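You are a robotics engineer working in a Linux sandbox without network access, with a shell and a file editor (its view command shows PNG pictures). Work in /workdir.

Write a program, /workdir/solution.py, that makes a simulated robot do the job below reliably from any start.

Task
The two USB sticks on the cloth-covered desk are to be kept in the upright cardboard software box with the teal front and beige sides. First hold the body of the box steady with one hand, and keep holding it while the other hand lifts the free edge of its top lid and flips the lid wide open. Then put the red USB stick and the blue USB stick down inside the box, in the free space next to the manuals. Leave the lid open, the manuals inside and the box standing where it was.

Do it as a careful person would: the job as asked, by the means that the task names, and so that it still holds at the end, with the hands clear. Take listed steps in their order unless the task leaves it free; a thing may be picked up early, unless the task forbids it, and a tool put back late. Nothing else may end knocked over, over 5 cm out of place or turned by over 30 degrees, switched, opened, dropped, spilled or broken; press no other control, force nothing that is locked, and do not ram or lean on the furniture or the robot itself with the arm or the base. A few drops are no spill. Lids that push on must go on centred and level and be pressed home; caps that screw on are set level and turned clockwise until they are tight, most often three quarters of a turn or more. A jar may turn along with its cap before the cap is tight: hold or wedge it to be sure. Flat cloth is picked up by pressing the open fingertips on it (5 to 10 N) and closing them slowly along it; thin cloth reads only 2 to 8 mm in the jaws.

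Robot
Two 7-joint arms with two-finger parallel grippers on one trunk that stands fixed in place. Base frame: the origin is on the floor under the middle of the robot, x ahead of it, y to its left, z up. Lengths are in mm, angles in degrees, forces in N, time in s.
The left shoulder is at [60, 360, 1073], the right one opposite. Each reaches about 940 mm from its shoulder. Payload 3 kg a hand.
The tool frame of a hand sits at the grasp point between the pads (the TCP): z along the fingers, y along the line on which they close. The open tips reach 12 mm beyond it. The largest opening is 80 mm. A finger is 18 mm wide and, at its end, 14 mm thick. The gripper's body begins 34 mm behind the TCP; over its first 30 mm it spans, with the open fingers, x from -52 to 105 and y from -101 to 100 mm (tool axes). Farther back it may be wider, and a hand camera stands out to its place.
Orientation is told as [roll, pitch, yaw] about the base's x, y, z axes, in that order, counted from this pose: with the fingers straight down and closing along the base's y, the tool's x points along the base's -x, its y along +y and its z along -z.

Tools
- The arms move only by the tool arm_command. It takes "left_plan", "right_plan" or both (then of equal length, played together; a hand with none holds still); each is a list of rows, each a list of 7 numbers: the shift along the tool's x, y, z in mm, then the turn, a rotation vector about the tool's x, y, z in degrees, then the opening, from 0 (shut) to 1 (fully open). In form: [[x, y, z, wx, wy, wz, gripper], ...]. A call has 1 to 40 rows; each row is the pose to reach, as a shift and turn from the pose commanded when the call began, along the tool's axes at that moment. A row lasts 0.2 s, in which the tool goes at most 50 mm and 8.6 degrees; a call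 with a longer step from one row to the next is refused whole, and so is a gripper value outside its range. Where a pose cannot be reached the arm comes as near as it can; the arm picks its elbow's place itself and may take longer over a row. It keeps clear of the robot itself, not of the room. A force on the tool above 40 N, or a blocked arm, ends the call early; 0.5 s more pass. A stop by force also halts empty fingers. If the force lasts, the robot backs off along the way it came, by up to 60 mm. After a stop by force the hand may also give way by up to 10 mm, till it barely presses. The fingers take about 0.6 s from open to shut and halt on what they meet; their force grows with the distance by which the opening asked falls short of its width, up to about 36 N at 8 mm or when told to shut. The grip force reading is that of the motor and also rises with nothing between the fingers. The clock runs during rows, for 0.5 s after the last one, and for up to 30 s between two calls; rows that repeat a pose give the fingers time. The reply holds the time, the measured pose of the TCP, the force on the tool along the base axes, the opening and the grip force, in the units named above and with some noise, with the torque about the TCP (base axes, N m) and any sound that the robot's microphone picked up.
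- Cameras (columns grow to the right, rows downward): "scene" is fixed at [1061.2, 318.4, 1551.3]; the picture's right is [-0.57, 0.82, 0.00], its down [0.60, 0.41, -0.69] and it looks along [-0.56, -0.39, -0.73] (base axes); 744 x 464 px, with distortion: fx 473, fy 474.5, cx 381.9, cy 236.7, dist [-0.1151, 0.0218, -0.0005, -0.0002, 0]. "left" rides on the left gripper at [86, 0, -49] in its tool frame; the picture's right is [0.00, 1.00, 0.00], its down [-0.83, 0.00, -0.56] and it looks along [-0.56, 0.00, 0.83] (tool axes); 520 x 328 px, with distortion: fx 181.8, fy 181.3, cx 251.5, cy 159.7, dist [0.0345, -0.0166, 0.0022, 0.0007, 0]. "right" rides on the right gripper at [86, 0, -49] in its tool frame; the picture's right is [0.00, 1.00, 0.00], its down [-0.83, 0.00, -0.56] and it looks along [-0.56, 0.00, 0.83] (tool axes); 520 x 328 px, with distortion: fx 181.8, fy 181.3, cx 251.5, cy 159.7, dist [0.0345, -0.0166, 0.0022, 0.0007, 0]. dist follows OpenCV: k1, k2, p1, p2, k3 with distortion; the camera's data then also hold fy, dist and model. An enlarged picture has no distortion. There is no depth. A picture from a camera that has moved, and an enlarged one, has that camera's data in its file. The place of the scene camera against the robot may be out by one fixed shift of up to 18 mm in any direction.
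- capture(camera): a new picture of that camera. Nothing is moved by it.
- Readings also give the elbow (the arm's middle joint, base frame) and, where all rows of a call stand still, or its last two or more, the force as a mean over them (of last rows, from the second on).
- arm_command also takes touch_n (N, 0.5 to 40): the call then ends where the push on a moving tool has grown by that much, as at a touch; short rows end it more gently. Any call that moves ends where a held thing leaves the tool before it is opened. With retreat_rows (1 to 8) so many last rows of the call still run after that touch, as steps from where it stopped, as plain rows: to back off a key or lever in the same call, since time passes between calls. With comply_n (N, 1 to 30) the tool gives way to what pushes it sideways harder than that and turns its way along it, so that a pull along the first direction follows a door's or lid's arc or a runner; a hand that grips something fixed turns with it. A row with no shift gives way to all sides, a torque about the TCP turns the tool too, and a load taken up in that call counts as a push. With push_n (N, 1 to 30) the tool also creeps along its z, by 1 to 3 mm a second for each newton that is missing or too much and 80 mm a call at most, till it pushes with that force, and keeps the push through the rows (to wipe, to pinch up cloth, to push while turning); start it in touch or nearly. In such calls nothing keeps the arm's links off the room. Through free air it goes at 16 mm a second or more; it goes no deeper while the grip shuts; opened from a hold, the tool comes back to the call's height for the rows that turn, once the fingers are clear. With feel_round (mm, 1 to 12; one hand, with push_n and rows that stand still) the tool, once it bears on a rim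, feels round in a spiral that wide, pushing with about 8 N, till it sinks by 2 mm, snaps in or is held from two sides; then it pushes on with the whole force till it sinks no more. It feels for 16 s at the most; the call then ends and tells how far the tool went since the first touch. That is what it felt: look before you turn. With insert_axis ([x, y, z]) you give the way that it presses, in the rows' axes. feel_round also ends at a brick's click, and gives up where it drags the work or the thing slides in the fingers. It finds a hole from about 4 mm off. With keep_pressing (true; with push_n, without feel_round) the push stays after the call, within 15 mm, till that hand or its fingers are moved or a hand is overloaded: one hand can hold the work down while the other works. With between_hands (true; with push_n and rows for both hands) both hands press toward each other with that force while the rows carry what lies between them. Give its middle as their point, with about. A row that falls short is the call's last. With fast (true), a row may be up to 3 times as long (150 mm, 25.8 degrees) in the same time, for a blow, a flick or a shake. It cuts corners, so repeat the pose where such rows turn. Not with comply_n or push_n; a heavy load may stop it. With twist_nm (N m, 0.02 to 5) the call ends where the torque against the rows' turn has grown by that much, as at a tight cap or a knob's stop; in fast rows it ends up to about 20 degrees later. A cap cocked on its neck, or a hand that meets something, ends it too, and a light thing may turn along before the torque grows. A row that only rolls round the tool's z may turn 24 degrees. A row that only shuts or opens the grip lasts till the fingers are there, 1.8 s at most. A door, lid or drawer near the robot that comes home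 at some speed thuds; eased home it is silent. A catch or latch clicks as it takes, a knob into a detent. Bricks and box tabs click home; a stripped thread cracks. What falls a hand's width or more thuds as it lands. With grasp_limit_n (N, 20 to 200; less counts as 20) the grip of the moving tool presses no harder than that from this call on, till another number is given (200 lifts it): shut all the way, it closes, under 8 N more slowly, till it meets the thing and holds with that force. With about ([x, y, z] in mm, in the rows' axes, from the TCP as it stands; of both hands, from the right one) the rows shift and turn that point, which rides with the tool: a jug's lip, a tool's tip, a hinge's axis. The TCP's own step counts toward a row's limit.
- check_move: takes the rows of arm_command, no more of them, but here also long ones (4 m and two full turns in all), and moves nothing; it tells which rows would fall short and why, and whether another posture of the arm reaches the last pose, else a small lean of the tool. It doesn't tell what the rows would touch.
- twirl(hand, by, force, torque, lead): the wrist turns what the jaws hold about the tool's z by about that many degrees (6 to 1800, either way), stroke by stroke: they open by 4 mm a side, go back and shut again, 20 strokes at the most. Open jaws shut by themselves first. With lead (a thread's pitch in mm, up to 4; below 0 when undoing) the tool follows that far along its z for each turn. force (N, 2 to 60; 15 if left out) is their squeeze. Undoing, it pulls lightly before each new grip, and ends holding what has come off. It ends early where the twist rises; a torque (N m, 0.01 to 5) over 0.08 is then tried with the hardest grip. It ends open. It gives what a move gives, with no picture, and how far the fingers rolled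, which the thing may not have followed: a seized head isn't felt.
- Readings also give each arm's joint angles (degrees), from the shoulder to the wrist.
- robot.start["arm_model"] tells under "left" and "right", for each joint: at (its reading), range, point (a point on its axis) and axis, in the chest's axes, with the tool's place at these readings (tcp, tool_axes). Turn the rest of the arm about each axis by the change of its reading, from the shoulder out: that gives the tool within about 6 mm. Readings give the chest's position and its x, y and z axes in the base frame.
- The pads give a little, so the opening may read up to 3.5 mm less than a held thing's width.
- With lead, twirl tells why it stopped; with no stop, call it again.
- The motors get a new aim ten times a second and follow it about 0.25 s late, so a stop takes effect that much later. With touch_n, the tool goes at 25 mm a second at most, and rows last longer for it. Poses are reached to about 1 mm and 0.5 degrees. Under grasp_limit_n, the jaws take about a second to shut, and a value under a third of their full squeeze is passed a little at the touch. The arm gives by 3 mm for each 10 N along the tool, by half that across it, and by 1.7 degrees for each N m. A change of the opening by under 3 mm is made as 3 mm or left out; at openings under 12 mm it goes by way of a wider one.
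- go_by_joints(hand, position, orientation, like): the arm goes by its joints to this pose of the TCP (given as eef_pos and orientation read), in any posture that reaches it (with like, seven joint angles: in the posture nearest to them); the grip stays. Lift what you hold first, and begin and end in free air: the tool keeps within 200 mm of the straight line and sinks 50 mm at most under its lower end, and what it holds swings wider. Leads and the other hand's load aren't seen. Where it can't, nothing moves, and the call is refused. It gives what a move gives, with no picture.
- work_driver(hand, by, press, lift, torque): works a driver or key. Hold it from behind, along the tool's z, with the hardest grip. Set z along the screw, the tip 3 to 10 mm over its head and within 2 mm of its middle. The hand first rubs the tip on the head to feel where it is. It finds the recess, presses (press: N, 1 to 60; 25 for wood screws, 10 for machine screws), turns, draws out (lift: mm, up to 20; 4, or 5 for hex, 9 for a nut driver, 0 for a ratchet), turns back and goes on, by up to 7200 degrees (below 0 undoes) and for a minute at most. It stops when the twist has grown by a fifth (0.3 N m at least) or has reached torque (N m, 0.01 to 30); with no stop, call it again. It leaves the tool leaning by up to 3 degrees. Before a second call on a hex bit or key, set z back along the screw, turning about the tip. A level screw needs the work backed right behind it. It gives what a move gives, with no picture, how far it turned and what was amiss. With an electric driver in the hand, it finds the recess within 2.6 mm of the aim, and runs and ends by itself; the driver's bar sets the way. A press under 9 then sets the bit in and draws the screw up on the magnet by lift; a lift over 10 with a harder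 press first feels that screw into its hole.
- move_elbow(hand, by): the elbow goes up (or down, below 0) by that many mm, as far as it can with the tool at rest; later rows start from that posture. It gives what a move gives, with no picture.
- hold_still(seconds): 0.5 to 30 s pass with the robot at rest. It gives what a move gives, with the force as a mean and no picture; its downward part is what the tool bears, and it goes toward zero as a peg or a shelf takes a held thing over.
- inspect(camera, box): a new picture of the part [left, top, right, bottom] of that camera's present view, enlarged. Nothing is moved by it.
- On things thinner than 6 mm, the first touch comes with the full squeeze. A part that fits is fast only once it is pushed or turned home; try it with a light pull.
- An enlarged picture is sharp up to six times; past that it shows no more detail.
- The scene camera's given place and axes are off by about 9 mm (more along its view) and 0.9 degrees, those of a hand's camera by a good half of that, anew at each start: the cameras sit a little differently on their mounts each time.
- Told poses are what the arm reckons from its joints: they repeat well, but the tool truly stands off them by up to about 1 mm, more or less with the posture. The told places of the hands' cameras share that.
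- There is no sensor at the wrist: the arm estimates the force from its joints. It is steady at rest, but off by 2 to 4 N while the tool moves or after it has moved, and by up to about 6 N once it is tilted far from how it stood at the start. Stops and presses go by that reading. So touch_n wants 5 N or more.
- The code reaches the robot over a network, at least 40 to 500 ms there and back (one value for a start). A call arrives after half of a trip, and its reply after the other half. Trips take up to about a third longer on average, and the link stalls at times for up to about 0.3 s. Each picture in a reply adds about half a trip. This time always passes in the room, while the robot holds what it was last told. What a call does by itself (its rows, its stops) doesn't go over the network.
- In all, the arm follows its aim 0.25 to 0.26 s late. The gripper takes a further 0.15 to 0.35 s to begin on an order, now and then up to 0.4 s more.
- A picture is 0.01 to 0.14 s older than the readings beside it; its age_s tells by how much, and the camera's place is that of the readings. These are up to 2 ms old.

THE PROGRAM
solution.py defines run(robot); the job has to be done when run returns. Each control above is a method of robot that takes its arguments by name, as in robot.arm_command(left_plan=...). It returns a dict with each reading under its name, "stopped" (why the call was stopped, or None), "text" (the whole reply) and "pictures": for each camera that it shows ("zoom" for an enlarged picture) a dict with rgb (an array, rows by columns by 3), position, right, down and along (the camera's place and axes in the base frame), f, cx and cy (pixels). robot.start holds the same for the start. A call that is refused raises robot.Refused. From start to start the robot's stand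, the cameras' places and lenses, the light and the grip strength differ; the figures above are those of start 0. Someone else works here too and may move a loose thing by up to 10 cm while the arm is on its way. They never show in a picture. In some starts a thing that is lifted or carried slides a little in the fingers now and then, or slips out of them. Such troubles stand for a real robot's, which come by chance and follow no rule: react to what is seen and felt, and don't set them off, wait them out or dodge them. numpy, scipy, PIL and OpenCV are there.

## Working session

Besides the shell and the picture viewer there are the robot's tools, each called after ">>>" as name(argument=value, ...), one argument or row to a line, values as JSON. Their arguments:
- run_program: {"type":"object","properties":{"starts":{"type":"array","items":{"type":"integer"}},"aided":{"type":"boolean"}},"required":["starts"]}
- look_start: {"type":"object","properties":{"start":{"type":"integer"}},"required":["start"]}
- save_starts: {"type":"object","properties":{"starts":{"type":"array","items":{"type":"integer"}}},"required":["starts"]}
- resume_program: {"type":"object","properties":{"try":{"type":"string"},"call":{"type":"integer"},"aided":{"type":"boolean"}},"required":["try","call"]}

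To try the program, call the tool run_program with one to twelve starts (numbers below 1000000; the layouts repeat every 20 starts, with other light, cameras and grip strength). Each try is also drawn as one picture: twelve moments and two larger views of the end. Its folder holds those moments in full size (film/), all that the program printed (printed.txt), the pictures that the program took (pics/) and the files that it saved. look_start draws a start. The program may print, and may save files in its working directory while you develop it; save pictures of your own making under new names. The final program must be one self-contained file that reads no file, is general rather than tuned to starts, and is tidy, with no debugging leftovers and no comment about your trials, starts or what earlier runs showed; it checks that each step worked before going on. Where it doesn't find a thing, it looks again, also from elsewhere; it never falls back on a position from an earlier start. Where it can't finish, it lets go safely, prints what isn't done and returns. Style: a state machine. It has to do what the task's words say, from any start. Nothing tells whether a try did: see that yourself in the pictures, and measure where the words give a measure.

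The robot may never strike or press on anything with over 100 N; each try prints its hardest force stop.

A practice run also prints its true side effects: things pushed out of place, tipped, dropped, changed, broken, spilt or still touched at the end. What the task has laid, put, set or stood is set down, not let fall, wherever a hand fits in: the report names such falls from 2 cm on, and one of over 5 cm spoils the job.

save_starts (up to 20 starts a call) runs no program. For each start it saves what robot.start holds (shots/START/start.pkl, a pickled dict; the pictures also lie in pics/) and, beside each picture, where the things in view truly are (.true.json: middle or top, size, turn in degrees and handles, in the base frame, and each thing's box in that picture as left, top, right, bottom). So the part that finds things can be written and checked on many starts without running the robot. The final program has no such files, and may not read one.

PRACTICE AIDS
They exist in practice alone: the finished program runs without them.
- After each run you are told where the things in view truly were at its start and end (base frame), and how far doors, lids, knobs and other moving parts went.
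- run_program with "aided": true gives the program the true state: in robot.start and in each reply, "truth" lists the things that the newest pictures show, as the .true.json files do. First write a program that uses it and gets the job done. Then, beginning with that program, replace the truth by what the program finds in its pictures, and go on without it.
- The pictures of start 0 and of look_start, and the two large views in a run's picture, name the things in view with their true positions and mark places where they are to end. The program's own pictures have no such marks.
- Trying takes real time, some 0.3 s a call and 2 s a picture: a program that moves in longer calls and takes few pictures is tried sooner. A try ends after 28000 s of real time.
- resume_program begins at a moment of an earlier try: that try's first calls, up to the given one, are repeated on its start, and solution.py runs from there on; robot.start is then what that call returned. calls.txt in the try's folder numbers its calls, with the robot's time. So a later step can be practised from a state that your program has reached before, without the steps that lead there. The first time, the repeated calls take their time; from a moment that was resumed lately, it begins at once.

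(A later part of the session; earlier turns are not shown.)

```bash
cd /workdir && cat dev/p0.py dev/p1.py dev/p2.py
```

```text
"""Hold the software box, flip its lid open and put the two USB sticks into the gap beside the manuals.

Lengths are in mm and angles in degrees. A pose is a point and a matrix whose columns are the axes.
"""
from collections import Counter
from contextlib import suppress
from copy import copy
from dataclasses import dataclass, replace
from itertools import product

import cv2
import numpy as np
from scipy import ndimage
from scipy.optimize import least_squares
from scipy.spatial import KDTree
from scipy.spatial.transform import Rotation

X, Y, Z = np.eye(3)
DOWN = np.diag([-1.0, 1.0, -1.0])        # fingers down, camera on the robot's side
FLIPPED = np.diag([1.0, -1.0, -1.0])     # fingers down, camera on the far side


# ---------------------------------------------------------------- geometry

def turn(axis, degrees):
    return Rotation.from_rotvec(np.multiply(axis, degrees), degrees=True).as_matrix()


def unit(v):
    return v / np.maximum(np.linalg.norm(v, axis=-1, keepdims=True), 1e-9)


def bearing(v):
    return np.degrees(np.arctan2(v[1], v[0]))


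def grid(*values):
    """Every combination of the given values, one to a row."""
    return np.stack(np.meshgrid(*values, indexing="ij"), -1).reshape(-1, len(values)).astype(float)


def matrix_of(orientation):
    return Rotation.from_euler("xyz", orientation, degrees=True).as_matrix() @ DOWN


def orientation_of(axes):
    m = axes @ DOWN.T
    yaw = bearing(m[:, 0])
    m = turn(Z, -yaw) @ m
    return np.array([np.degrees(np.arctan2(-m[1, 2], m[1, 1])), np.degrees(np.arctan2(-m[2, 0], m[0, 0])), yaw])


def angle_between(axes, other):
    return np.degrees(Rotation.from_matrix(axes.T @ other).magnitude())


def between(poses, step, swivel):
    """Poses on the straight way through the given ones, no farther apart than a step and a swivel."""
    way = [poses[0]]
    for point, axes in poses[1:]:
        start, start_axes = way[-1]
        spin = Rotation.from_matrix(start_axes.T @ axes).as_rotvec(degrees=True)
        count = int(max(np.linalg.norm(point - start) / step, np.linalg.norm(spin) / swivel)) + 1
        way += [(start + (point - start) * k, start_axes @ turn(spin, k)) for k in np.arange(1, count + 1) / count]
    return way


def placed(poses, points):
    """Points of a thing that stands at the poses (x, y, z, yaw): an array of poses by points by 3."""
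    poses = np.atleast_2d(poses)
    c, s = np.cos(np.radians(poses[:, 3:4])), np.sin(np.radians(poses[:, 3:4]))
    x, y, z = np.reshape(points, (-1, 3)).T
    return np.stack([c * x - s * y, s * x + c * y, z + 0 * c], -1) + poses[:, None, :3]


def outline(*corners):
    """The segments that join the corners one after the other."""
    return np.array(list(zip(corners, corners[1:])), float)


# ---------------------------------------------------------------- pictures

class View:
    """A picture together with the camera that took it; eye replaces the camera's told place."""

    def __init__(self, picture, eye=None):
        self.rgb = np.asarray(picture["rgb"], np.float32)
        self.soft = cv2.GaussianBlur(self.rgb, (0, 0), 0.7)
        self.log = np.log(self.soft + 10)
        self.size = np.array(self.rgb.shape[1::-1])
        self.eye = np.array(picture["position"] if eye is None else eye, float)
        self.axes = np.column_stack([picture["right"], picture["down"], picture["along"]]).astype(float)
        self.focal = np.array([picture["f"], picture.get("fy", picture["f"])], float)
        self.centre = np.array([picture["cx"], picture["cy"]], float)
        self.dist = np.array(picture.get("dist", np.zeros(5)), float)

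    def project(self, points):
        """Pixels of the points; those far out of the field of view land outside the picture."""
        local = (np.asarray(points) - self.eye) @ self.axes
        flat = local[..., :2] / np.maximum(local[..., 2:], 1e-3)
        x, y = flat[..., 0], flat[..., 1]
        k1, k2, p1, p2, k3 = self.dist
        r2 = np.minimum(x * x + y * y, np.sum((0.6 * self.size / self.focal) ** 2))
        gain = 1 + r2 * (k1 + r2 * (k2 + r2 * k3))
        x, y = np.clip(x, -3, 3), np.clip(y, -3, 3)
        bent = np.stack([x * gain + 2 * p1 * x * y + p2 * (r2 + 2 * x * x),
                         y * gain + 2 * p2 * x * y + p1 * (r2 + 2 * y * y)], -1)
        return np.where(local[..., 2:] > 1, bent * self.focal + self.centre, -1e4)

    def ray(self, pixels):
        pixels = np.asarray(pixels, float)
        bent = (pixels.reshape(-1, 1, 2) - self.centre) / self.focal
        flat = cv2.undistortPoints(bent, np.eye(3), self.dist).reshape(pixels.shape)
        return unit(flat @ self.axes[:, :2].T + self.axes[:, 2])

    def at_height(self, pixels, height):
        rays = self.ray(pixels)
        return self.eye + rays * (height - self.eye[2]) / np.minimum(rays[..., 2:], -1e-3)

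    def scale_at(self, point):
        """Pixels to a millimetre."""
        return self.focal[0] / np.linalg.norm(point - self.eye)

    def shows(self, pixels, border=1):
        return np.all((pixels >= border) & (pixels <= self.size - 1 - border), -1)

    def cast(self):
        """The colour cast, taking the lighter part of the view for the white cloth."""
        brightness = self.log.mean(-1, keepdims=True)
        return np.median((self.log - brightness)[brightness[..., 0] >= np.percentile(brightness, 60)], 0)

    def without(self, cast):
        view = copy(self)
        view.log = self.log - cast
        return view

    def match(self, colour):
        """How well each pixel has the named colour, from 0 to 1."""
        return COLOURS[colour](self.log[..., 0] - self.log[..., 1], self.log[..., 1] - self.log[..., 2])


def ramp(value, low, high):
    return np.clip((value - low) / (high - low), 0, 1)


# Colours by the logarithms of red over green and of green over blue, which shade leaves alone.
COLOURS = {
    "teal": lambda rg, gb: ramp(rg, -0.12, -0.3) * ramp(abs(gb + 0.03), 0.33, 0.2),
    "beige": lambda rg, gb: ramp(gb, 0.12, 0.22) * ramp(abs(rg - 0.15), 0.3, 0.2),
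    "red": lambda rg, gb: ramp(rg - np.maximum(gb, 0), 0.3, 0.7),
    "blue": lambda rg, gb: ramp(gb, -0.1, -0.35) * ramp(rg, 0.0, -0.2),
}


def sample(image, pixels):
    """The image at the pixels, zero outside it."""
    flat = np.asarray(pixels, np.float32).reshape(-1, 2)
    padded = np.resize(flat, (-(-len(flat) // 1024), 1024, 2))
    values = cv2.remap(np.asarray(image, np.float32), padded, None, cv2.INTER_LINEAR)
    return values.reshape(-1, *image.shape[2:])[:len(flat)].reshape(pixels.shape[:-1] + image.shape[2:])


def blobs(mask, least):
    """Pixels of the connected patches of a mask, the largest first."""
    count, labels, stats, _ = cv2.connectedComponentsWithStats(mask.astype(np.uint8))
    order = sorted(range(1, count), key=lambda i: -stats[i, cv2.CC_STAT_AREA])
    return [np.argwhere(labels == i)[:, ::-1].astype(float) for i in order[:20] if stats[i, cv2.CC_STAT_AREA] >= least]


def climb(score, start, spread, rounds=10, count=300):
    """Searches round start for the best score, which takes one guess to a row."""
    random = np.random.default_rng(0)
    best, mean, shape = np.array(start, float), np.array(start, float), np.diag(np.square(spread, dtype=float))
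    for _ in range(rounds):
        guesses = np.vstack([best, random.multivariate_normal(mean, shape, count)])
        scores = score(guesses)
        elite = guesses[np.argsort(-scores)[:count // 10]]
        best, mean, shape = elite[0], elite.mean(0), 0.3 * shape + np.cov(elite.T)
    return best, scores.max()


def find_edges(view, segments, reach):
    """Cuts the segments into pieces and seeks the strongest edge beside each.

    Gives for each piece its segment, its place on that, the pixel of the edge, its normal and its strength.
    """
    lengths = np.linalg.norm(np.diff(view.project(segments), axis=1)[:, 0], axis=1)
    counts = np.clip(np.round(lengths / 16), 1, 8).astype(int)
    index = np.repeat(np.arange(len(segments)), counts)
    part = np.concatenate([(np.arange(n) + 0.5) / n for n in counts])
    along = part[:, None] + np.linspace(-0.35, 0.35, 7) / counts[index, None]
    pixels = view.project(segments[index, :1] + along[..., None] * np.diff(segments, axis=1)[index])
    normal = unit(pixels[:, -1] - pixels[:, 0])[:, ::-1] * [1, -1]
    offsets = np.arange(-reach - 1.5, reach + 1.6, 0.5)
    across = pixels[:, None] + offsets[:, None, None] * normal[:, None, None]
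    profile = sample(view.soft, across).mean(2)
    profile = profile / (profile.mean((1, 2), keepdims=True) + 10)
    slope = np.linalg.norm(profile[:, 4:] - profile[:, :-4], axis=-1)
    offsets = offsets[2:-2]
    peaks = (slope[:, 1:-1] >= slope[:, :-2]) & (slope[:, 1:-1] > slope[:, 2:])
    merit = peaks * np.minimum(slope[:, 1:-1], 0.5) * np.exp(-(offsets[1:-1] / reach) ** 2)
    rows, peak = np.arange(len(index)), merit.argmax(1) + 1
    before, top, after = (slope[rows, peak + step] for step in (-1, 0, 1))
    offset = offsets[peak] + 0.25 * np.clip((after - before) / np.maximum(2 * top - before - after, 1e-6), -1, 1)
    strength = ramp(top, 0.03, 0.15) * (merit.max(1) > 0)
    keep = view.shows(across).all((1, 2)) & (lengths[index] > 3)
    return [v[keep] for v in (index, part, pixels[:, 3] + offset[:, None] * normal, normal, strength)]


def fit_edges(views, model, start, spread, reaches):
    """Fits the segments model(values, view) to the edges in the views.

    spread tells how far the values may lie from start. Gives the values and the share of the edges that fits.
    """
    values = start = np.array(start, float)

    def gaps(guess):
        out = []
        for view, (index, part, pixel, normal, _) in zip(views, found):
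            a, b = model(guess, view, values)[index].swapaxes(0, 1)
            out.append(np.sum((view.project(a + part[:, None] * (b - a)) - pixel) * normal, 1))
        return np.concatenate(out)

    for reach in reaches:
        found = [find_edges(view, model(values, view, values), reach) for view in views]
        weight = np.concatenate([f[-1] for f in found])
        if len(weight) < 4:
            return values, 0.0
        fit = least_squares(lambda v: np.r_[gaps(v) * weight, (v - start) / spread * 0.3], values,
                            loss="cauchy", f_scale=reach / 4, x_scale=spread, max_nfev=20).x
        share = np.mean((np.abs(gaps(fit)) < 0.6 * reach) * weight)
        values = fit
    return values, share


# The border between a finger's dark pad and its light body, in tool axes from the pad's face.
PAD_BORDER = outline((7.9, 9.6, 10.9), (8.3, 9.4, -4.9), (8.7, 8.1, -5.2), (-8.9, 8.2, -5.0))


def camera_place(view, tcp, axes, opening):
    """Where a hand's camera truly sits, in tool axes, by where it sees its own fingers; and how well they fit."""
    brightness = view.log.mean(-1)
    along = np.linspace(0.1, 0.9, 6)[:, None]
    border = PAD_BORDER + Y * opening / 2
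    top, back = (a + along * (b - a) for a, b in border[[0, 2]])
    points = np.array([top + 1.2 * Y, top + 3 * Y, top - 1.2 * Y, top - 5 * Y, back + 1.2 * Y, back - 1.2 * Y])

    def contrast(shifts):
        total = 0
        for side in (1, -1):
            seen = sample(brightness, view.project(tcp + (points * [1, side, 1] - shifts[:, None, None]) @ axes.T))
            light, dark = seen[:, :2].reshape(len(seen), -1), seen[:, 2:4].reshape(len(seen), -1)
            total += np.minimum(light.min(1) - dark.max(1), 0.7) - light.std(1) - dark.std(1)
            total += np.minimum(seen[:, 4] - seen[:, 5], 0.4).mean(1)
        return total

    shifts = grid(*[np.arange(-18, 18.1, 1.5)] * 3)
    rough, _ = climb(contrast, shifts[contrast(shifts).argmax()], [1.5] * 3, rounds=5)
    both = np.concatenate([border, border * [1, -1, 1]])
    shift, share = fit_edges([view], lambda v, *_: tcp + (both - v) @ axes.T, rough, np.full(3, 3.0), (3, 2, 2))
    return (view.eye - tcp) @ axes + shift, share


# ---------------------------------------------------------------- the box
# Its own axes: the origin in the middle of its top, x along it toward the lid's teal stripe, y out of the teal front.

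HALF_LENGTH, HALF_WIDTH, BOX_HEIGHT = 69.5, 29.0, 137.0
STRIPE = 47.5                            # where the lid's teal stripe begins


def cuboid_edges(low, high, eye):
    """The edges of a cuboid that an eye, given in the cuboid's axes, can see."""
    bounds = np.array([low, high], float)
    facing = np.array([eye < bounds[0], eye > bounds[1]])
    edges = []
    for (a, b, c), i, j in product(((0, 1, 2), (1, 2, 0), (2, 0, 1)), (0, 1), (0, 1)):
        if facing[i, b] or facing[j, c]:
            edge = bounds.copy()
            edge[:, b], edge[:, c] = bounds[i, b], bounds[j, c]
            edges.append(edge)
    return np.array(edges)


def local(pose, points):
    return (np.asarray(points) - pose[:3]) @ turn(Z, pose[3])


def box_patches():
    """Patches of the shut box and just beside it: points, outward normal, colour and weight."""
    length, width, upper = np.linspace(-62, 62, 7), np.linspace(-23, 23, 3), np.linspace(-80, -8, 4)
    beside = np.r_[grid([-79, 79], [HALF_WIDTH], upper), grid(length, [19], [0]), grid(length, [HALF_WIDTH], [-147])]
    round_stripe = np.r_[grid([60], [-37], [0]), grid([78], width, [0])]
    return [(grid(length, [HALF_WIDTH], upper), Y, "teal", 2.0), (beside, Y, "teal", -1.0),
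            (grid([55, 64], width, [0]), Z, "teal", 1.0), (round_stripe, Z, "teal", -0.5),
            (grid(np.linspace(-62, 42, 6), width, [0]), Z, "beige", 1.0),
            (grid(length, [HALF_WIDTH + 8], [0]), Z, "beige", -0.3),
            (grid([-HALF_LENGTH], width, np.linspace(-125, -10, 5)), -X, "beige", 0.7)]


def box_likeness(views):
    """A score of how much the views look like the shut box at given poses."""
    maps = [{c: cv2.GaussianBlur(v.match(c), (0, 0), 1.2) for c in ("teal", "beige")} for v in views]
    patches = box_patches()

    def score(poses):
        total = np.zeros(len(poses))
        for points, normal, colour, weight in patches:
            world = placed(poses, points)
            outward = placed(poses, normal)[:, 0] - poses[:, :3]
            for view, colours in zip(views, maps):
                facing = ramp(np.sum(unit(view.eye - world.mean(1)) * outward, 1), 0.05, 0.35)
                pixels = view.project(world)
                seen = sample(colours[colour], pixels) - (0.3 * view.shows(pixels) if weight > 0 else 0)
                total += weight * facing * seen.mean(1)
        return total

    return score


def search_box(views):
    """The likeliest pose of the shut box, sought along the rays through teal patches; and its score."""
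    score = box_likeness(views)
    guesses = []
    for view in views:
        for blob in blobs(cv2.blur(view.match("teal"), (3, 3)) > 0.5, 25)[:8]:
            centres = view.eye + np.arange(120, 1300, 20)[:, None] * view.ray(blob.mean(0))
            for yaw, patch in product(range(-45, 46, 15), ([0, HALF_WIDTH, -45], [60, 0, 0])):
                tops = centres - turn(Z, yaw) @ patch
                guesses += [[*top, yaw] for top in tops if 350 < top[0] < 950 and 750 < top[2] < 1100]
    if not guesses:
        return None, 0.0
    guesses = np.array(guesses)
    starts = guesses[np.argsort(-score(guesses))[:4]]
    return max((climb(score, start, [15, 15, 15, 8], count=200) for start in starts), key=lambda found: found[1])


def shut_box_edges(pose, view, about):
    edges = cuboid_edges([-HALF_LENGTH, -HALF_WIDTH, -BOX_HEIGHT], [HALF_LENGTH, HALF_WIDTH, 0], local(about, view.eye))
    stripe = outline((STRIPE, -HALF_WIDTH, 0), (STRIPE, HALF_WIDTH, 0))
    return placed(pose, np.r_[edges, stripe]).reshape(-1, 2, 3)


def open_box_edges(pose, *_):
    """The inner side of the rim, which stands out most from above."""
    corners = np.array([(-1, -1, 0), (1, -1, 0), (1, 1, 0), (-1, 1, 0), (-1, -1, 0)]) * [HALF_LENGTH - 1.2, HALF_WIDTH - 1.2, 0]
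    return placed(pose, outline(*corners)).reshape(-1, 2, 3)


def top_pattern(view, poses):
    """Light and dark over the top and the lid of the open box at each pose, as a unit vector."""
    points = grid(np.linspace(-76, 76, 20), np.linspace(-60, 32, 24), [0])
    seen = sample(cv2.GaussianBlur(view.log.mean(-1), (0, 0), 2), view.project(placed(poses, points)))
    return unit(seen - seen.mean(1, keepdims=True))


def measure_box(view, last, pattern=None, height_known=True):
    """The pose of the box in one close view, near its last pose or wherever it has been moved; or None.

    The box is taken to be shut unless the pattern of its open top is given.
    """
    edges = shut_box_edges if pattern is None else open_box_edges
    score = box_likeness([view]) if pattern is None else lambda poses: top_pattern(view, poses) @ pattern

    def fit(guess):
        pose, share = fit_edges([view], edges, guess, np.array([5, 5, 1 if height_known else 8, 3]), (9, 6, 4, 2.5, 2))
        if pattern is not None:
            share *= np.interp(score(pose)[0], [0, 0.1, 0.85], [0, 0.8, 1])
        return pose, share * (not height_known or abs(pose[2] - last[2]) < 6)

    best = fit(last)
    if best[1] < 0.75:
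        guesses = last + grid(*[np.arange(-120, 121, 10)] * 2, [0], [-20, -10, 0, 10, 20])
        rough, _ = climb(score, guesses[score(guesses).argmax()], [8, 8, 1 if height_known else 10, 4])
        farther = (1, 0.98, 1.02) if height_known else np.arange(0.85, 1.16, 0.05)
        fits = [fit(np.r_[view.eye + (rough[:3] - view.eye) * far, rough[3]]) for far in farther]
        best = max([best] + fits, key=lambda found: found[1])
    return best[0] if best[1] >= 0.6 else None


def lid_corners(angle):
    edge = 2 * HALF_WIDTH * np.array([np.cos(np.radians(angle)), np.sin(np.radians(angle))]) - [HALF_WIDTH, 0]
    return np.array([(-HALF_LENGTH, -HALF_WIDTH, 0), (-HALF_LENGTH, *edge), (HALF_LENGTH, *edge), (HALF_LENGTH, -HALF_WIDTH, 0)])


def lid_angle(view, pose):
    """How far the lid stands open, seen from above; None if its outline is not found."""
    def model(values, *_):
        return placed(pose + [values[1], values[2], 0, 0], outline(*lid_corners(values[0]))).reshape(-1, 2, 3)

    def covered(angle):
        """How much the lid's place at that angle looks like plain card."""
        a, b, c, d = placed(pose, lid_corners(angle))[0]
        across = grid(np.linspace(0.1, 0.8, 8), np.linspace(0.1, 0.9, 9))
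        pixels = view.project(a + across[:, :1] * (d - a) + across[:, 1:] * (b - a))
        dark, usual = np.percentile(sample(brightness, pixels), [15, 60])
        return sample(beige, pixels).mean() * ramp(dark / (usual + 1), 0.2, 0.75)

    beige, brightness = view.match("beige"), cv2.GaussianBlur(view.rgb.mean(-1), (0, 0), 2)
    fits = [fit_edges([view], model, [angle, 0, 0], np.array([10, 0.5, 0.5]), (8, 4, 2)) for angle in range(0, 171, 10)]
    values, share = max(fits, key=lambda found: found[1] * covered(found[0][0]))
    return values[0] if share > 0.5 else None


def find_gap(view, pose):
    """The middle of the dark gap beside the manuals, across the box; None if there is none to take a stick."""
    across, along = np.arange(-HALF_WIDTH + 1, HALF_WIDTH - 0.9, 0.5), np.linspace(-50, 50, 21)
    pixels = view.project(placed(pose, grid(along, across, [-4]))[0])
    profile = np.median(sample(view.soft.mean(-1), pixels).reshape(len(along), -1), 0)
    runs, count = ndimage.label(profile < 0.55 * np.percentile(profile, 80))
    widest = max((across[runs == i + 1] for i in range(count)), key=len, default=across[:1])
    return widest.mean() if 15 < np.ptp(widest) < 40 else None


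def gap_floor(view, pose, gap):
    """The floor of the gap as a picture, one pixel to the millimetre."""
    along, across = np.arange(-58, 59), gap + np.arange(-6, 7)
    pixels = view.project(placed(pose, grid(along, across, [20 - BOX_HEIGHT]))[0])
    return sample(cv2.GaussianBlur(view.rgb, (0, 0), 1.5), pixels).reshape(len(along), len(across), 3)


def floor_change(before, after):
    """How much lighter, in any colour, some stick-sized part of the gap's floor has become."""
    light = np.median(after + 2) / np.median(before + 2)
    return ndimage.median_filter(after - light * ndimage.maximum_filter(before, (7, 7, 1)), (7, 4, 1)).max()


def box_points(pose, angle, gap):
    """Points all over the rim of the open box, the manuals and the lid."""
    length = np.linspace(-HALF_LENGTH, HALF_LENGTH, 29)
    rim = np.r_[grid(length, [-HALF_WIDTH, HALF_WIDTH], [0]), grid(length[[0, -1]], np.linspace(-HALF_WIDTH, HALF_WIDTH, 13), [0])]
    manuals = grid(length, np.linspace(2 * gap + HALF_WIDTH, HALF_WIDTH, 8), [-6])
    lid = np.concatenate([np.linspace(*lid_corners(angle)[:2] * [0, 1, 1], 13) + x * X for x in length])
    return placed(pose, np.r_[rim, manuals, lid])[0]
```

```bash
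cd /workdir && cat dev/p3.py dev/p4.py dev/p5.py
```

```text
# ---------------------------------------------------------------- the sticks
# Only the coloured body is sought: the origin in its middle, x along it, y across its broad face.

STICK = np.array([20.7, 9.2, 5.0])       # half sizes of the body
PLUG = 12.0                              # the metal plug stands out this far at one end
ROUNDING = 2.0
PINCH = np.array([0.0, 0.0, 7.0])        # where the pads press on it, in tool axes
HUES = {"red": (1, -1, 0), "blue": (-1, 0, 1)}
ATTITUDES = {"flat": np.eye(3), "on edge": turn(X, 90), "upright": turn(Z, 90) @ turn(Y, 90)}


@dataclass(frozen=True)
class Stick:
    """A stick at rest; the yaw of its pose is that of its longer side as seen from above."""
    pose: np.ndarray
    attitude: str
    lean: tuple = (0, 0)                 # about the x and y of its pose

    centre = property(lambda self: self.pose[:3])
    upright = property(lambda self: self.attitude == "upright")
    propped = property(lambda self: not self.upright and abs(self.lean[1]) > 12)
    half_sizes = property(lambda self: np.abs(ATTITUDES[self.attitude]) @ STICK)
    extent = property(lambda self: np.abs(ATTITUDES[self.attitude]) @ (STICK + PLUG * X))
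    ground = property(lambda self: self.pose[2] - self.half_sizes[2])
    top = property(lambda self: self.pose[2] + self.half_sizes[2])

    def frame(self):
        return self.centre, turn(Z, self.pose[3]) @ turn([*self.lean, 0], 1) @ ATTITUDES[self.attitude]

    def covers(self, points):
        return np.all(np.abs(local(self.pose, points)) < self.extent + [6, 6, 12], 1)

    def top_points(self):
        return placed(self.pose, grid(np.linspace(-1, 1, 15), [-1, 0, 1], [1]) * self.extent)[0]


def stick_outline(centre, axes, view, about_centre, about_axes, grazing=0.27):
    """The outline of the rounded body; which edges form it is settled at the pose "about".

    A face that is seen at a slope under grazing mirrors its surroundings and shows no colour.
    """
    core = STICK - ROUNDING
    eye = (view.eye - about_centre) @ about_axes
    facing = unit(eye)
    edges = []
    for (a, b, c), i, j in product(((0, 1, 2), (1, 2, 0), (2, 0, 1)), (-1, 1), (-1, 1)):
        if (i * facing[b] > grazing) != (j * facing[c] > grazing):
            edge = np.array([-core, core])
            edge[:, b], edge[:, c] = i * core[b], j * core[c]
            if a == 1 and grazing < j * facing[c] < 0.8:
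                edge[:, b] = 0           # the plug may hide the far half of this end
            outward = unit(np.cross(edge[1] - edge[0], eye - edge[0]))
            edges.append(edge + ROUNDING * outward * np.sign(outward @ edge[0]))
    return centre + np.array(edges) @ axes.T


def silhouette(view, colour, point):
    """The view reduced to the stick's hue, without the print that a stick at that point would show."""
    brush = np.ones((2 * int(1.6 * view.scale_at(point)) + 1,) * 2)
    pure, bright = (cv2.morphologyEx(image @ np.float32(HUES[colour]), cv2.MORPH_CLOSE, brush) for image in (view.log, view.soft))
    plain = copy(view)
    plain.soft = 100 + np.dstack([60 * np.clip(pure, -0.2, 0.8), 1.5 * bright])
    return plain


def stick_likeness(views, colour, attitude):
    """A score, up to 1 for each view, of how much the views look like the stick resting at given poses."""
    length, width, height = np.abs(ATTITUDES[attitude]) @ STICK
    inside = grid(np.linspace(3 - length, length - 3, 7), [2.5 - width, 0, width - 2.5], [height - 1.5])
    beside = grid(np.linspace(-length, length, 5), [-width - 5.5, width + 5.5], [max(height - 9, 0)])
    beyond = grid([-length - 5.5, length + 5.5], [-4, 4], [max(height - 9, 0)])
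    maps = [view.match(colour) for view in views]

    def score(poses):
        total = np.zeros(len(poses))
        for view, seen in zip(views, maps):
            on, side, end = (sample(seen, view.project(placed(poses, p))) for p in (inside, beside, beyond))
            ends = np.minimum(on[:, :6].mean(1), on[:, -6:].mean(1))
            shown = view.shows(view.project(poses[:, :3]))
            total += np.maximum((on.mean(1) + ends) / 2 - side.mean(1) - end.mean(1), -0.1) - 0.1 * shown
        return total

    return score


def search_stick(views, colour, grounds):
    """Where the stick may rest on a ground at one of those heights, as (score, stick), the likeliest first."""
    scores = {attitude: stick_likeness(views, colour, attitude) for attitude in ATTITUDES}
    found = []
    for view in views:
        mask = cv2.morphologyEx((view.match(colour) > 0.4).astype(np.uint8), cv2.MORPH_CLOSE, np.ones((3, 3)))
        for blob, (attitude, score) in product(blobs(mask, 12), scores.items()):
            flat = view.at_height(blob, grounds.mean())[:, :2]
            long = np.linalg.eigh(np.cov(flat.T))[1][:, 1]
            half_height = np.abs(ATTITUDES[attitude][2]) @ STICK
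            tops = np.array([view.at_height(blob.mean(0), ground + 2 * half_height - 5) for ground in grounds])
            guesses = np.c_[tops[:, :2], grounds + half_height, np.full(len(grounds), bearing(long))]
            values = score(guesses)
            if values.max() > 0.1:
                pose, value = climb(score, guesses[values.argmax()], [2, 2, 3, 12], rounds=4, count=100)
                found.append((value, Stick(pose, attitude)))
    return sorted(found, key=lambda f: -f[0])


def measure_stick(views, colour, guess):
    """The stick by its outline near the guess, and the share of the outline that fits.

    It is taken to lean as the guess does, unless another lean fits much better.
    """
    def stick(values):
        return Stick(values[:4], guess.attitude, tuple(values[4:]))

    def fit(lean=(0, 0), **options):
        def model(values, view, about):
            return stick_outline(*stick(values).frame(), view, *stick(about).frame(), **options)

        start = np.r_[guess.pose, np.add(guess.lean, lean)]
        values, share = fit_edges(plain, model, start, np.r_[5, 5, 8, 10, np.where(lean, 5, 0.01)], reaches)
        return stick(values), (share - 0.1 * any(lean) / len(views)) * (np.linalg.norm(values[:3] - guess.centre) < 35)

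    plain = [silhouette(view, colour, guess.centre) for view in views]
    reaches = np.maximum(np.array([7, 4, 2, 1.3]) * views[0].scale_at(guess.centre), 2)
    usual = fit()
    if usual[1] > 0.85:
        return usual
    leans = [lean for k in (-15, 15) for lean in ([(0, k), (k, 0), (2 * k, 0)] if guess.upright else [(0, k), (0, 2.5 * k)])]
    return max(usual, fit(grazing=0.1), fit(grazing=0.5), *map(fit, leans), key=lambda found: found[1])


def confirm_stick(view, colour, guess):
    """The stick near the guess, if a close view shows its outline there; else None."""
    guesses = [guess] if guess.upright else [Stick(guess.pose, "flat"), Stick(guess.pose, "on edge")]
    stick, share = max((measure_stick([view], colour, one) for one in guesses), key=lambda found: found[1])
    return stick if share > 0.7 else None


def settle_stick(views, colour, sighting, grounds):
    """How and where the stick rests, by close views of the place where it was sighted; None if it is not there."""
    for score, guess in search_stick(views, colour, grounds):
        if score > 0.35 * len(views) and np.linalg.norm((guess.centre - sighting.centre)[:2]) < 40:
            stick, share = measure_stick(views, colour, replace(guess, pose=np.r_[guess.centre, (guess.pose[3] + 90) % 180 - 90]))
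            return stick if share > 0.5 else None
    return None


def measure_held(view, colour, hand_pose, last):
    """How the stick sits in the fingers, as its centre and axes in tool axes; None if it is not seen there."""
    point, axes = hand_pose
    centre, body = last

    def held(values):
        pivot = turn(Y, values[3])
        return pivot @ (centre + values[:3] - PINCH) + PINCH, pivot @ body

    def model(values, view, about):
        (now, now_axes), (then, then_axes) = held(values), held(about)
        return stick_outline(point + axes @ now, axes @ now_axes, view, point + axes @ then, axes @ then_axes)

    def fit(slide, pivot):
        start, spread = [*slide * body[:, 0], pivot], np.array([3, 2, 3, 3 if pivot else 0.1])
        return fit_edges([plain], model, start, spread, (24, 14, 7, 4, 3))

    # The camera sees a small pivot poorly, so one is only accepted where no slide explains the picture.
    plain = silhouette(view, colour, point)
    best = fit(0, 0)
    for pivots in ([0], [-12, 12, -25, 25, -40, 40]):
        if best[1] < 0.65:
            best = max(best, *(fit(*start) for start in product((0, -7, 7), pivots)), key=lambda found: found[1])
    return held(best[0]) if best[1] > 0.5 else None


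# ---------------------------------------------------------------- obstacles

def raised_points(views, rows, ground):
    """Points of whatever stands on the ground, by how details shift between views; only the upper rows are used."""
    levels = ground + np.r_[20 - ground, -500, -300, -200, -140, -100, -70, -40, -20, -10, np.arange(-4, 64, 4), np.arange(64, 140, 8)]
    details = [view.soft / (cv2.GaussianBlur(view.soft, (0, 0), 6).mean(-1, keepdims=True) + 25) for view in views]
    details = [detail - cv2.GaussianBlur(detail, (0, 0), 3) for detail in details]
    pixels = grid(np.arange(rows), np.arange(60, views[0].size[0] - 60))[:, ::-1].reshape(rows, -1, 2)
    clouds = []
    for view, detail in zip(views, details):
        rays, own = view.ray(pixels), sample(detail, pixels)
        fall = rays / np.minimum(rays[..., 2:], -0.1)
        costs = np.zeros((len(levels), *pixels.shape[:2]))
        for cost, level in zip(costs, levels):
            for other, image in zip(views, details):
                if other is not view:
                    seen = other.project(view.eye + fall * (level - view.eye[2]))
                    cost += cv2.GaussianBlur(np.abs(sample(image, seen) - own).mean(-1), (0, 0), 1.5) / (len(views) - 1)
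                    cost += 9 * ~(other.shows(seen, 3) & (seen[..., 1] < rows))
        least, height = costs.min(0), levels[costs.argmin(0)]
        flat = costs[levels <= ground + 4].min(0)
        rival = np.where(np.abs(levels[:, None, None] - height) > 16, costs, 9).min(0)
        texture = cv2.GaussianBlur(np.abs(own).mean(-1), (0, 0), 1)
        sure = (least < 0.6 * np.minimum(np.minimum(flat, rival), texture)) & (flat - least > 0.008)
        sure &= (costs[levels == ground][0] < 4) & (height >= ground + 12) & (height < levels[-1])
        slope = np.hypot(*np.linalg.norm(np.gradient(sample(view.soft, pixels), axis=(0, 1)), axis=-1))
        sure &= slope > 0.6 * cv2.dilate(slope, np.ones((9, 9)))
        clouds.append((view.eye + fall * (height[..., None] - view.eye[2]))[sure])
    confirmed = [cloud[KDTree(np.vstack(clouds[:i] + clouds[i + 1:])).query(cloud)[0] < 5] for i, cloud in enumerate(clouds)]
    return np.unique(np.round(np.vstack(confirmed) / 3), axis=0) * 3


CAMERA_CORNER = np.array([112, 0, -46])  # the camera's foremost edge, in tool axes


def hand_parts(opening):
    """The hand as cuboids in tool axes, each by two opposite corners."""
    finger = np.array([[(-9.5, 0, -5), (9.5, 14, 12)], [(-10.5, 0, -13), (10.5, 20, -5)], [(-10.5, 0, -34), (10.5, 26, -13)]])
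    body = [[(-21, -102, -110), (21, 102, -34)], [(-30, -50, -110), (30, 50, -55)], [(-53, -18, -82), (-21, 18, -42)],
            [(21, -8, -98), (90, 8, -62)], [(74, -18, -84), (112, 18, -46)],
            [(-35, -110, -160), (35, 110, -100)], [(-46, -46, -260), (46, 46, -108)]]
    finger = finger + Y * opening / 2
    return np.concatenate([finger, finger * [1, -1, 1], body])


def headroom(obstacles, pose, opening, margin):
    """How far the hand can sink from the pose until it comes within the margin of an obstacle; below 0 if it is too low.

    Only the fingers may come closer than 3 mm.
    """
    point, axes = pose
    parts = hand_parts(opening)
    margin = np.where(parts[:, :1, 2:] < -34, max(margin, 3), margin)
    up = np.where(np.abs(axes[2]) < 1e-6, 1e-6, axes[2])
    middle = (parts.mean(1)[:, None] - (obstacles - point) @ axes) / up
    half = (np.ptp(parts, axis=1)[:, None] / 2 + margin) / np.abs(up)
    enter, leave = (middle - half).max(-1), (middle + half).min(-1)
    return enter[enter < leave].min(initial=1000)


# ---------------------------------------------------------------- the robot

class Trouble(Exception):
    """A step did not go as planned."""


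def require(condition, otherwise):
    if not condition:
        raise Trouble(otherwise)


class Arm:
    """The kinematics and the bulk of one arm."""

    SEEDS = [(15, 50, 10, 80, forearm, 40, wrist) for forearm in (-50, 55) for wrist in (-130, -40, 50)] + [(78, 79, -78, 98, 12, 68, 95)]

    def __init__(self, start, side):
        model = start["arm_model"][side]
        chest, origin = np.transpose(start["chest axes"]), np.array(start["chest position"])
        self.rest, (self.low, self.high) = np.array(model["at"]), np.transpose(model["range"])
        self.pivots, self.hinges = model["point"] @ chest.T + origin, unit(model["axis"] @ chest.T)
        self.tcp, self.tool = chest @ model["tcp"] + origin, chest @ np.transpose(model["tool_axes"])
        self.mirror = 1 if side == "left" else -1

    def forward(self, joints):
        """The tool's pose, and a point and the direction of each joint's axis."""
        steps = Rotation.from_rotvec(self.hinges * (joints - self.rest)[:, None], degrees=True).as_matrix()
        axes, shift, pivots, hinges = np.eye(3), np.zeros(3), [], []
        for pivot, hinge, step in zip(self.pivots, self.hinges, steps):
            pivots.append(axes @ pivot + shift)
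            hinges.append(axes @ hinge)
            shift, axes = shift + axes @ (pivot - step @ pivot), axes @ step
        return axes @ self.tcp + shift, axes @ self.tool, np.array(pivots), np.array(hinges)

    def inverse(self, pose, seed, centring=20):
        """Joints near the seed that reach the pose, drawn away from their limits; or None."""
        joints = np.array(seed, float)
        for count in range(70):
            point, axes, pivots, hinges = self.forward(joints)
            error = np.r_[pose[0] - point, 300 * Rotation.from_matrix(pose[1] @ axes.T).as_rotvec()]
            pull = centring * (count < 35)
            if np.linalg.norm(error) < 0.5 and not pull:
                return joints
            jacobian = np.vstack([np.cross(hinges, point - pivots).T, 300 * hinges.T])
            damped = jacobian.T @ np.linalg.inv(jacobian @ jacobian.T + 25 * np.eye(6))
            outward = ((2 * joints - self.low - self.high) / (self.high - self.low)) ** 5
            step = np.degrees(damped @ error) - pull * (np.eye(7) - damped @ jacobian) @ outward
            joints = np.clip(joints + step * 15 / max(np.abs(step).max(), 15), self.low + 5, self.high - 5)
        return None

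    def within_reach(self, pose):
        point, z = pose[0], pose[1][:, 2]
        flange = point - 207 * z - self.pivots[0]
        return np.hypot(flange @ z, np.linalg.norm(np.cross(flange, z)) - 88) < 716

    def drawn_in(self, pose):
        """The pose, moved level toward the shoulder as far as it takes to reach it."""
        point, axes = pose
        inward = unit((self.pivots[0] - point) * [1, 1, 0])
        while not self.within_reach((point, axes)):
            point = point + 2 * inward
        return point, axes

    def clears(self, joints, obstacles, ground):
        """Whether forearm and wrist, taken as balls, stay off the obstacles and well above the ground."""
        point, axes, pivots, hinges = self.forward(joints)
        wrist, forearm, aside = pivots[5], -self.mirror * hinges[4], -self.mirror * hinges[5]
        centres, radii = map(np.array, zip(
            (pivots[3], 75), (wrist - 300 * forearm, 62), (wrist - 200 * forearm, 62), (wrist - 100 * forearm + 85 * aside, 40),
            (wrist + 75 * aside, 56), (wrist, 56), (point - 252 * axes[:, 2], 50), (point - 207 * axes[:, 2], 52)))
        gaps = centres[:, None] - obstacles
        gaps[..., 2] = np.maximum(gaps[..., 2], 0)
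        return np.all(np.minimum(np.linalg.norm(gaps, axis=-1).min(1, initial=1000), centres[:, 2] - ground - 50) > radii + 8)

    def follow(self, poses, joints, obstacles, ground):
        """The joints once the arm has gone straight through the poses; None if it cannot, or would touch something."""
        for pose in between(poses, 50, 12):
            joints = None if joints is None else self.inverse(pose, joints, centring=0)
            if joints is None or not self.clears(joints, obstacles, ground):
                return None
        return joints

    def posture(self, poses, seeds, obstacles, ground):
        """Joints for the first pose from which the arm can go on through the others; or None."""
        if all(map(self.within_reach, poses)):
            for seed in seeds:
                joints = self.follow(poses[::-1], self.inverse(poses[-1], seed), obstacles, ground)
                if joints is not None:
                    return joints
        return None


class Link:
    """Calls to the robot, and the newest readings."""

    def __init__(self, robot):
        self.robot, self.readings = robot, robot.start

    def call(self, name, **arguments):
        try:
            reply = getattr(self.robot, name)(**arguments)
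        except self.robot.Refused as refusal:
            raise Trouble(f"{name} was refused: {refusal}") from refusal
        if "left_eef_pos" in reply:
            self.readings = reply
        return reply

    def capture(self, camera):
        return self.call("capture", camera=camera)["pictures"][camera]


class Hand:
    """One arm with its gripper and its camera."""

    def __init__(self, link, side):
        self.link, self.side, self.arm = link, side, Arm(link.robot.start, side)
        self.asked_opening = self.opening
        self.camera, self.cast = None, np.zeros(3)       # a view in tool axes, and its colour cast

    point = property(lambda self: np.array(self.link.readings[f"{self.side}_eef_pos"]))
    axes = property(lambda self: matrix_of(self.link.readings[f"{self.side}_orientation"]))
    pose = property(lambda self: (self.point, self.axes))
    opening = property(lambda self: self.link.readings[f"{self.side}_opening"])
    joints = property(lambda self: np.array(self.link.readings[f"{self.side}_joint angles"]))

    def calibrate(self, picture):
        """Settles where the camera sits on the hand; tells whether it saw the fingers well."""
        view = View(picture)
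        place, share = camera_place(view, *self.pose, self.opening)
        view.eye = place if share > 0.5 else (view.eye - self.point) @ self.axes
        view.axes = self.axes.T @ view.axes
        self.camera = view
        return share > 0.5

    def look(self, target=None, span=None):
        """A new view: all of it, or a part round the target that is about span wide there."""
        if target is None:
            picture = self.link.capture(self.side)
        else:
            target, size = (target - self.point) @ self.axes, self.camera.size
            half = size / 2 * np.clip(span * self.camera.scale_at(target) / size[0], 0.17, 1)
            middle = np.clip(self.camera.project(target), half, size - half)
            box = np.round(np.r_[middle - half, middle + half]).astype(int).tolist()
            picture = self.link.call("inspect", camera=self.side, box=box)["pictures"]["zoom"]
        return View(picture, self.point + self.axes @ self.camera.eye)

    def send(self, path, command="arm_command", **options):
        point, axes = self.pose
        rows = [[*(p - point) @ axes, *Rotation.from_matrix(axes.T @ a).as_rotvec(degrees=True), min(self.asked_opening / 80, 1)]
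                for p, a in path]
        return self.link.call(command, **{f"{self.side}_plan": np.array(rows).tolist()}, **options)

    def reaches(self, poses):
        """Whether the arm can go straight through the poses without a change of posture."""
        return "every row is in reach" in self.send(between([self.pose, *poses], 400, 30)[1:], "check_move")["text"]

    def move(self, *poses, step=40, **options):
        """Goes straight through the poses; gives why it was stopped, or None."""
        path = between([self.pose, *poses], step, 7.5)[1:]
        for first in range(0, len(path), 40):
            stopped = self.send(path[first:first + 40], **options)["stopped"]
            if stopped:
                return stopped
        return None

    def confirm(self, pose, stopped):
        require(not stopped, stopped)
        there = np.linalg.norm(self.point - pose[0]) < 5 and angle_between(self.axes, pose[1]) < 3
        require(there, f"the {self.side} hand fell short of its aim")

    def go(self, *poses, **options):
        self.confirm(poses[-1], self.move(*poses, **options))

    def rise_to(self, height):
        """Goes straight up, and draws in only where the arm's reach ends."""
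        path = [self.pose]
        while path[-1][0][2] < height - 5:
            path.append(self.arm.drawn_in(at_level(path[-1], min(path[-1][0][2] + 24, height))))
        if path[1:]:
            self.go(*path[1:])

    def swing(self, pose, joints):
        """Goes to the pose by the joints, in the posture nearest to the given one."""
        require(joints is not None, f"the {self.side} hand cannot reach its aim")
        reply = self.link.call("go_by_joints", hand=self.side, position=pose[0].tolist(),
                               orientation=orientation_of(pose[1]).tolist(), like=joints.tolist())
        self.confirm(pose, reply["stopped"])

    def grip(self, opening, **options):
        self.asked_opening = opening
        self.send([self.pose] * 8, **options)
```

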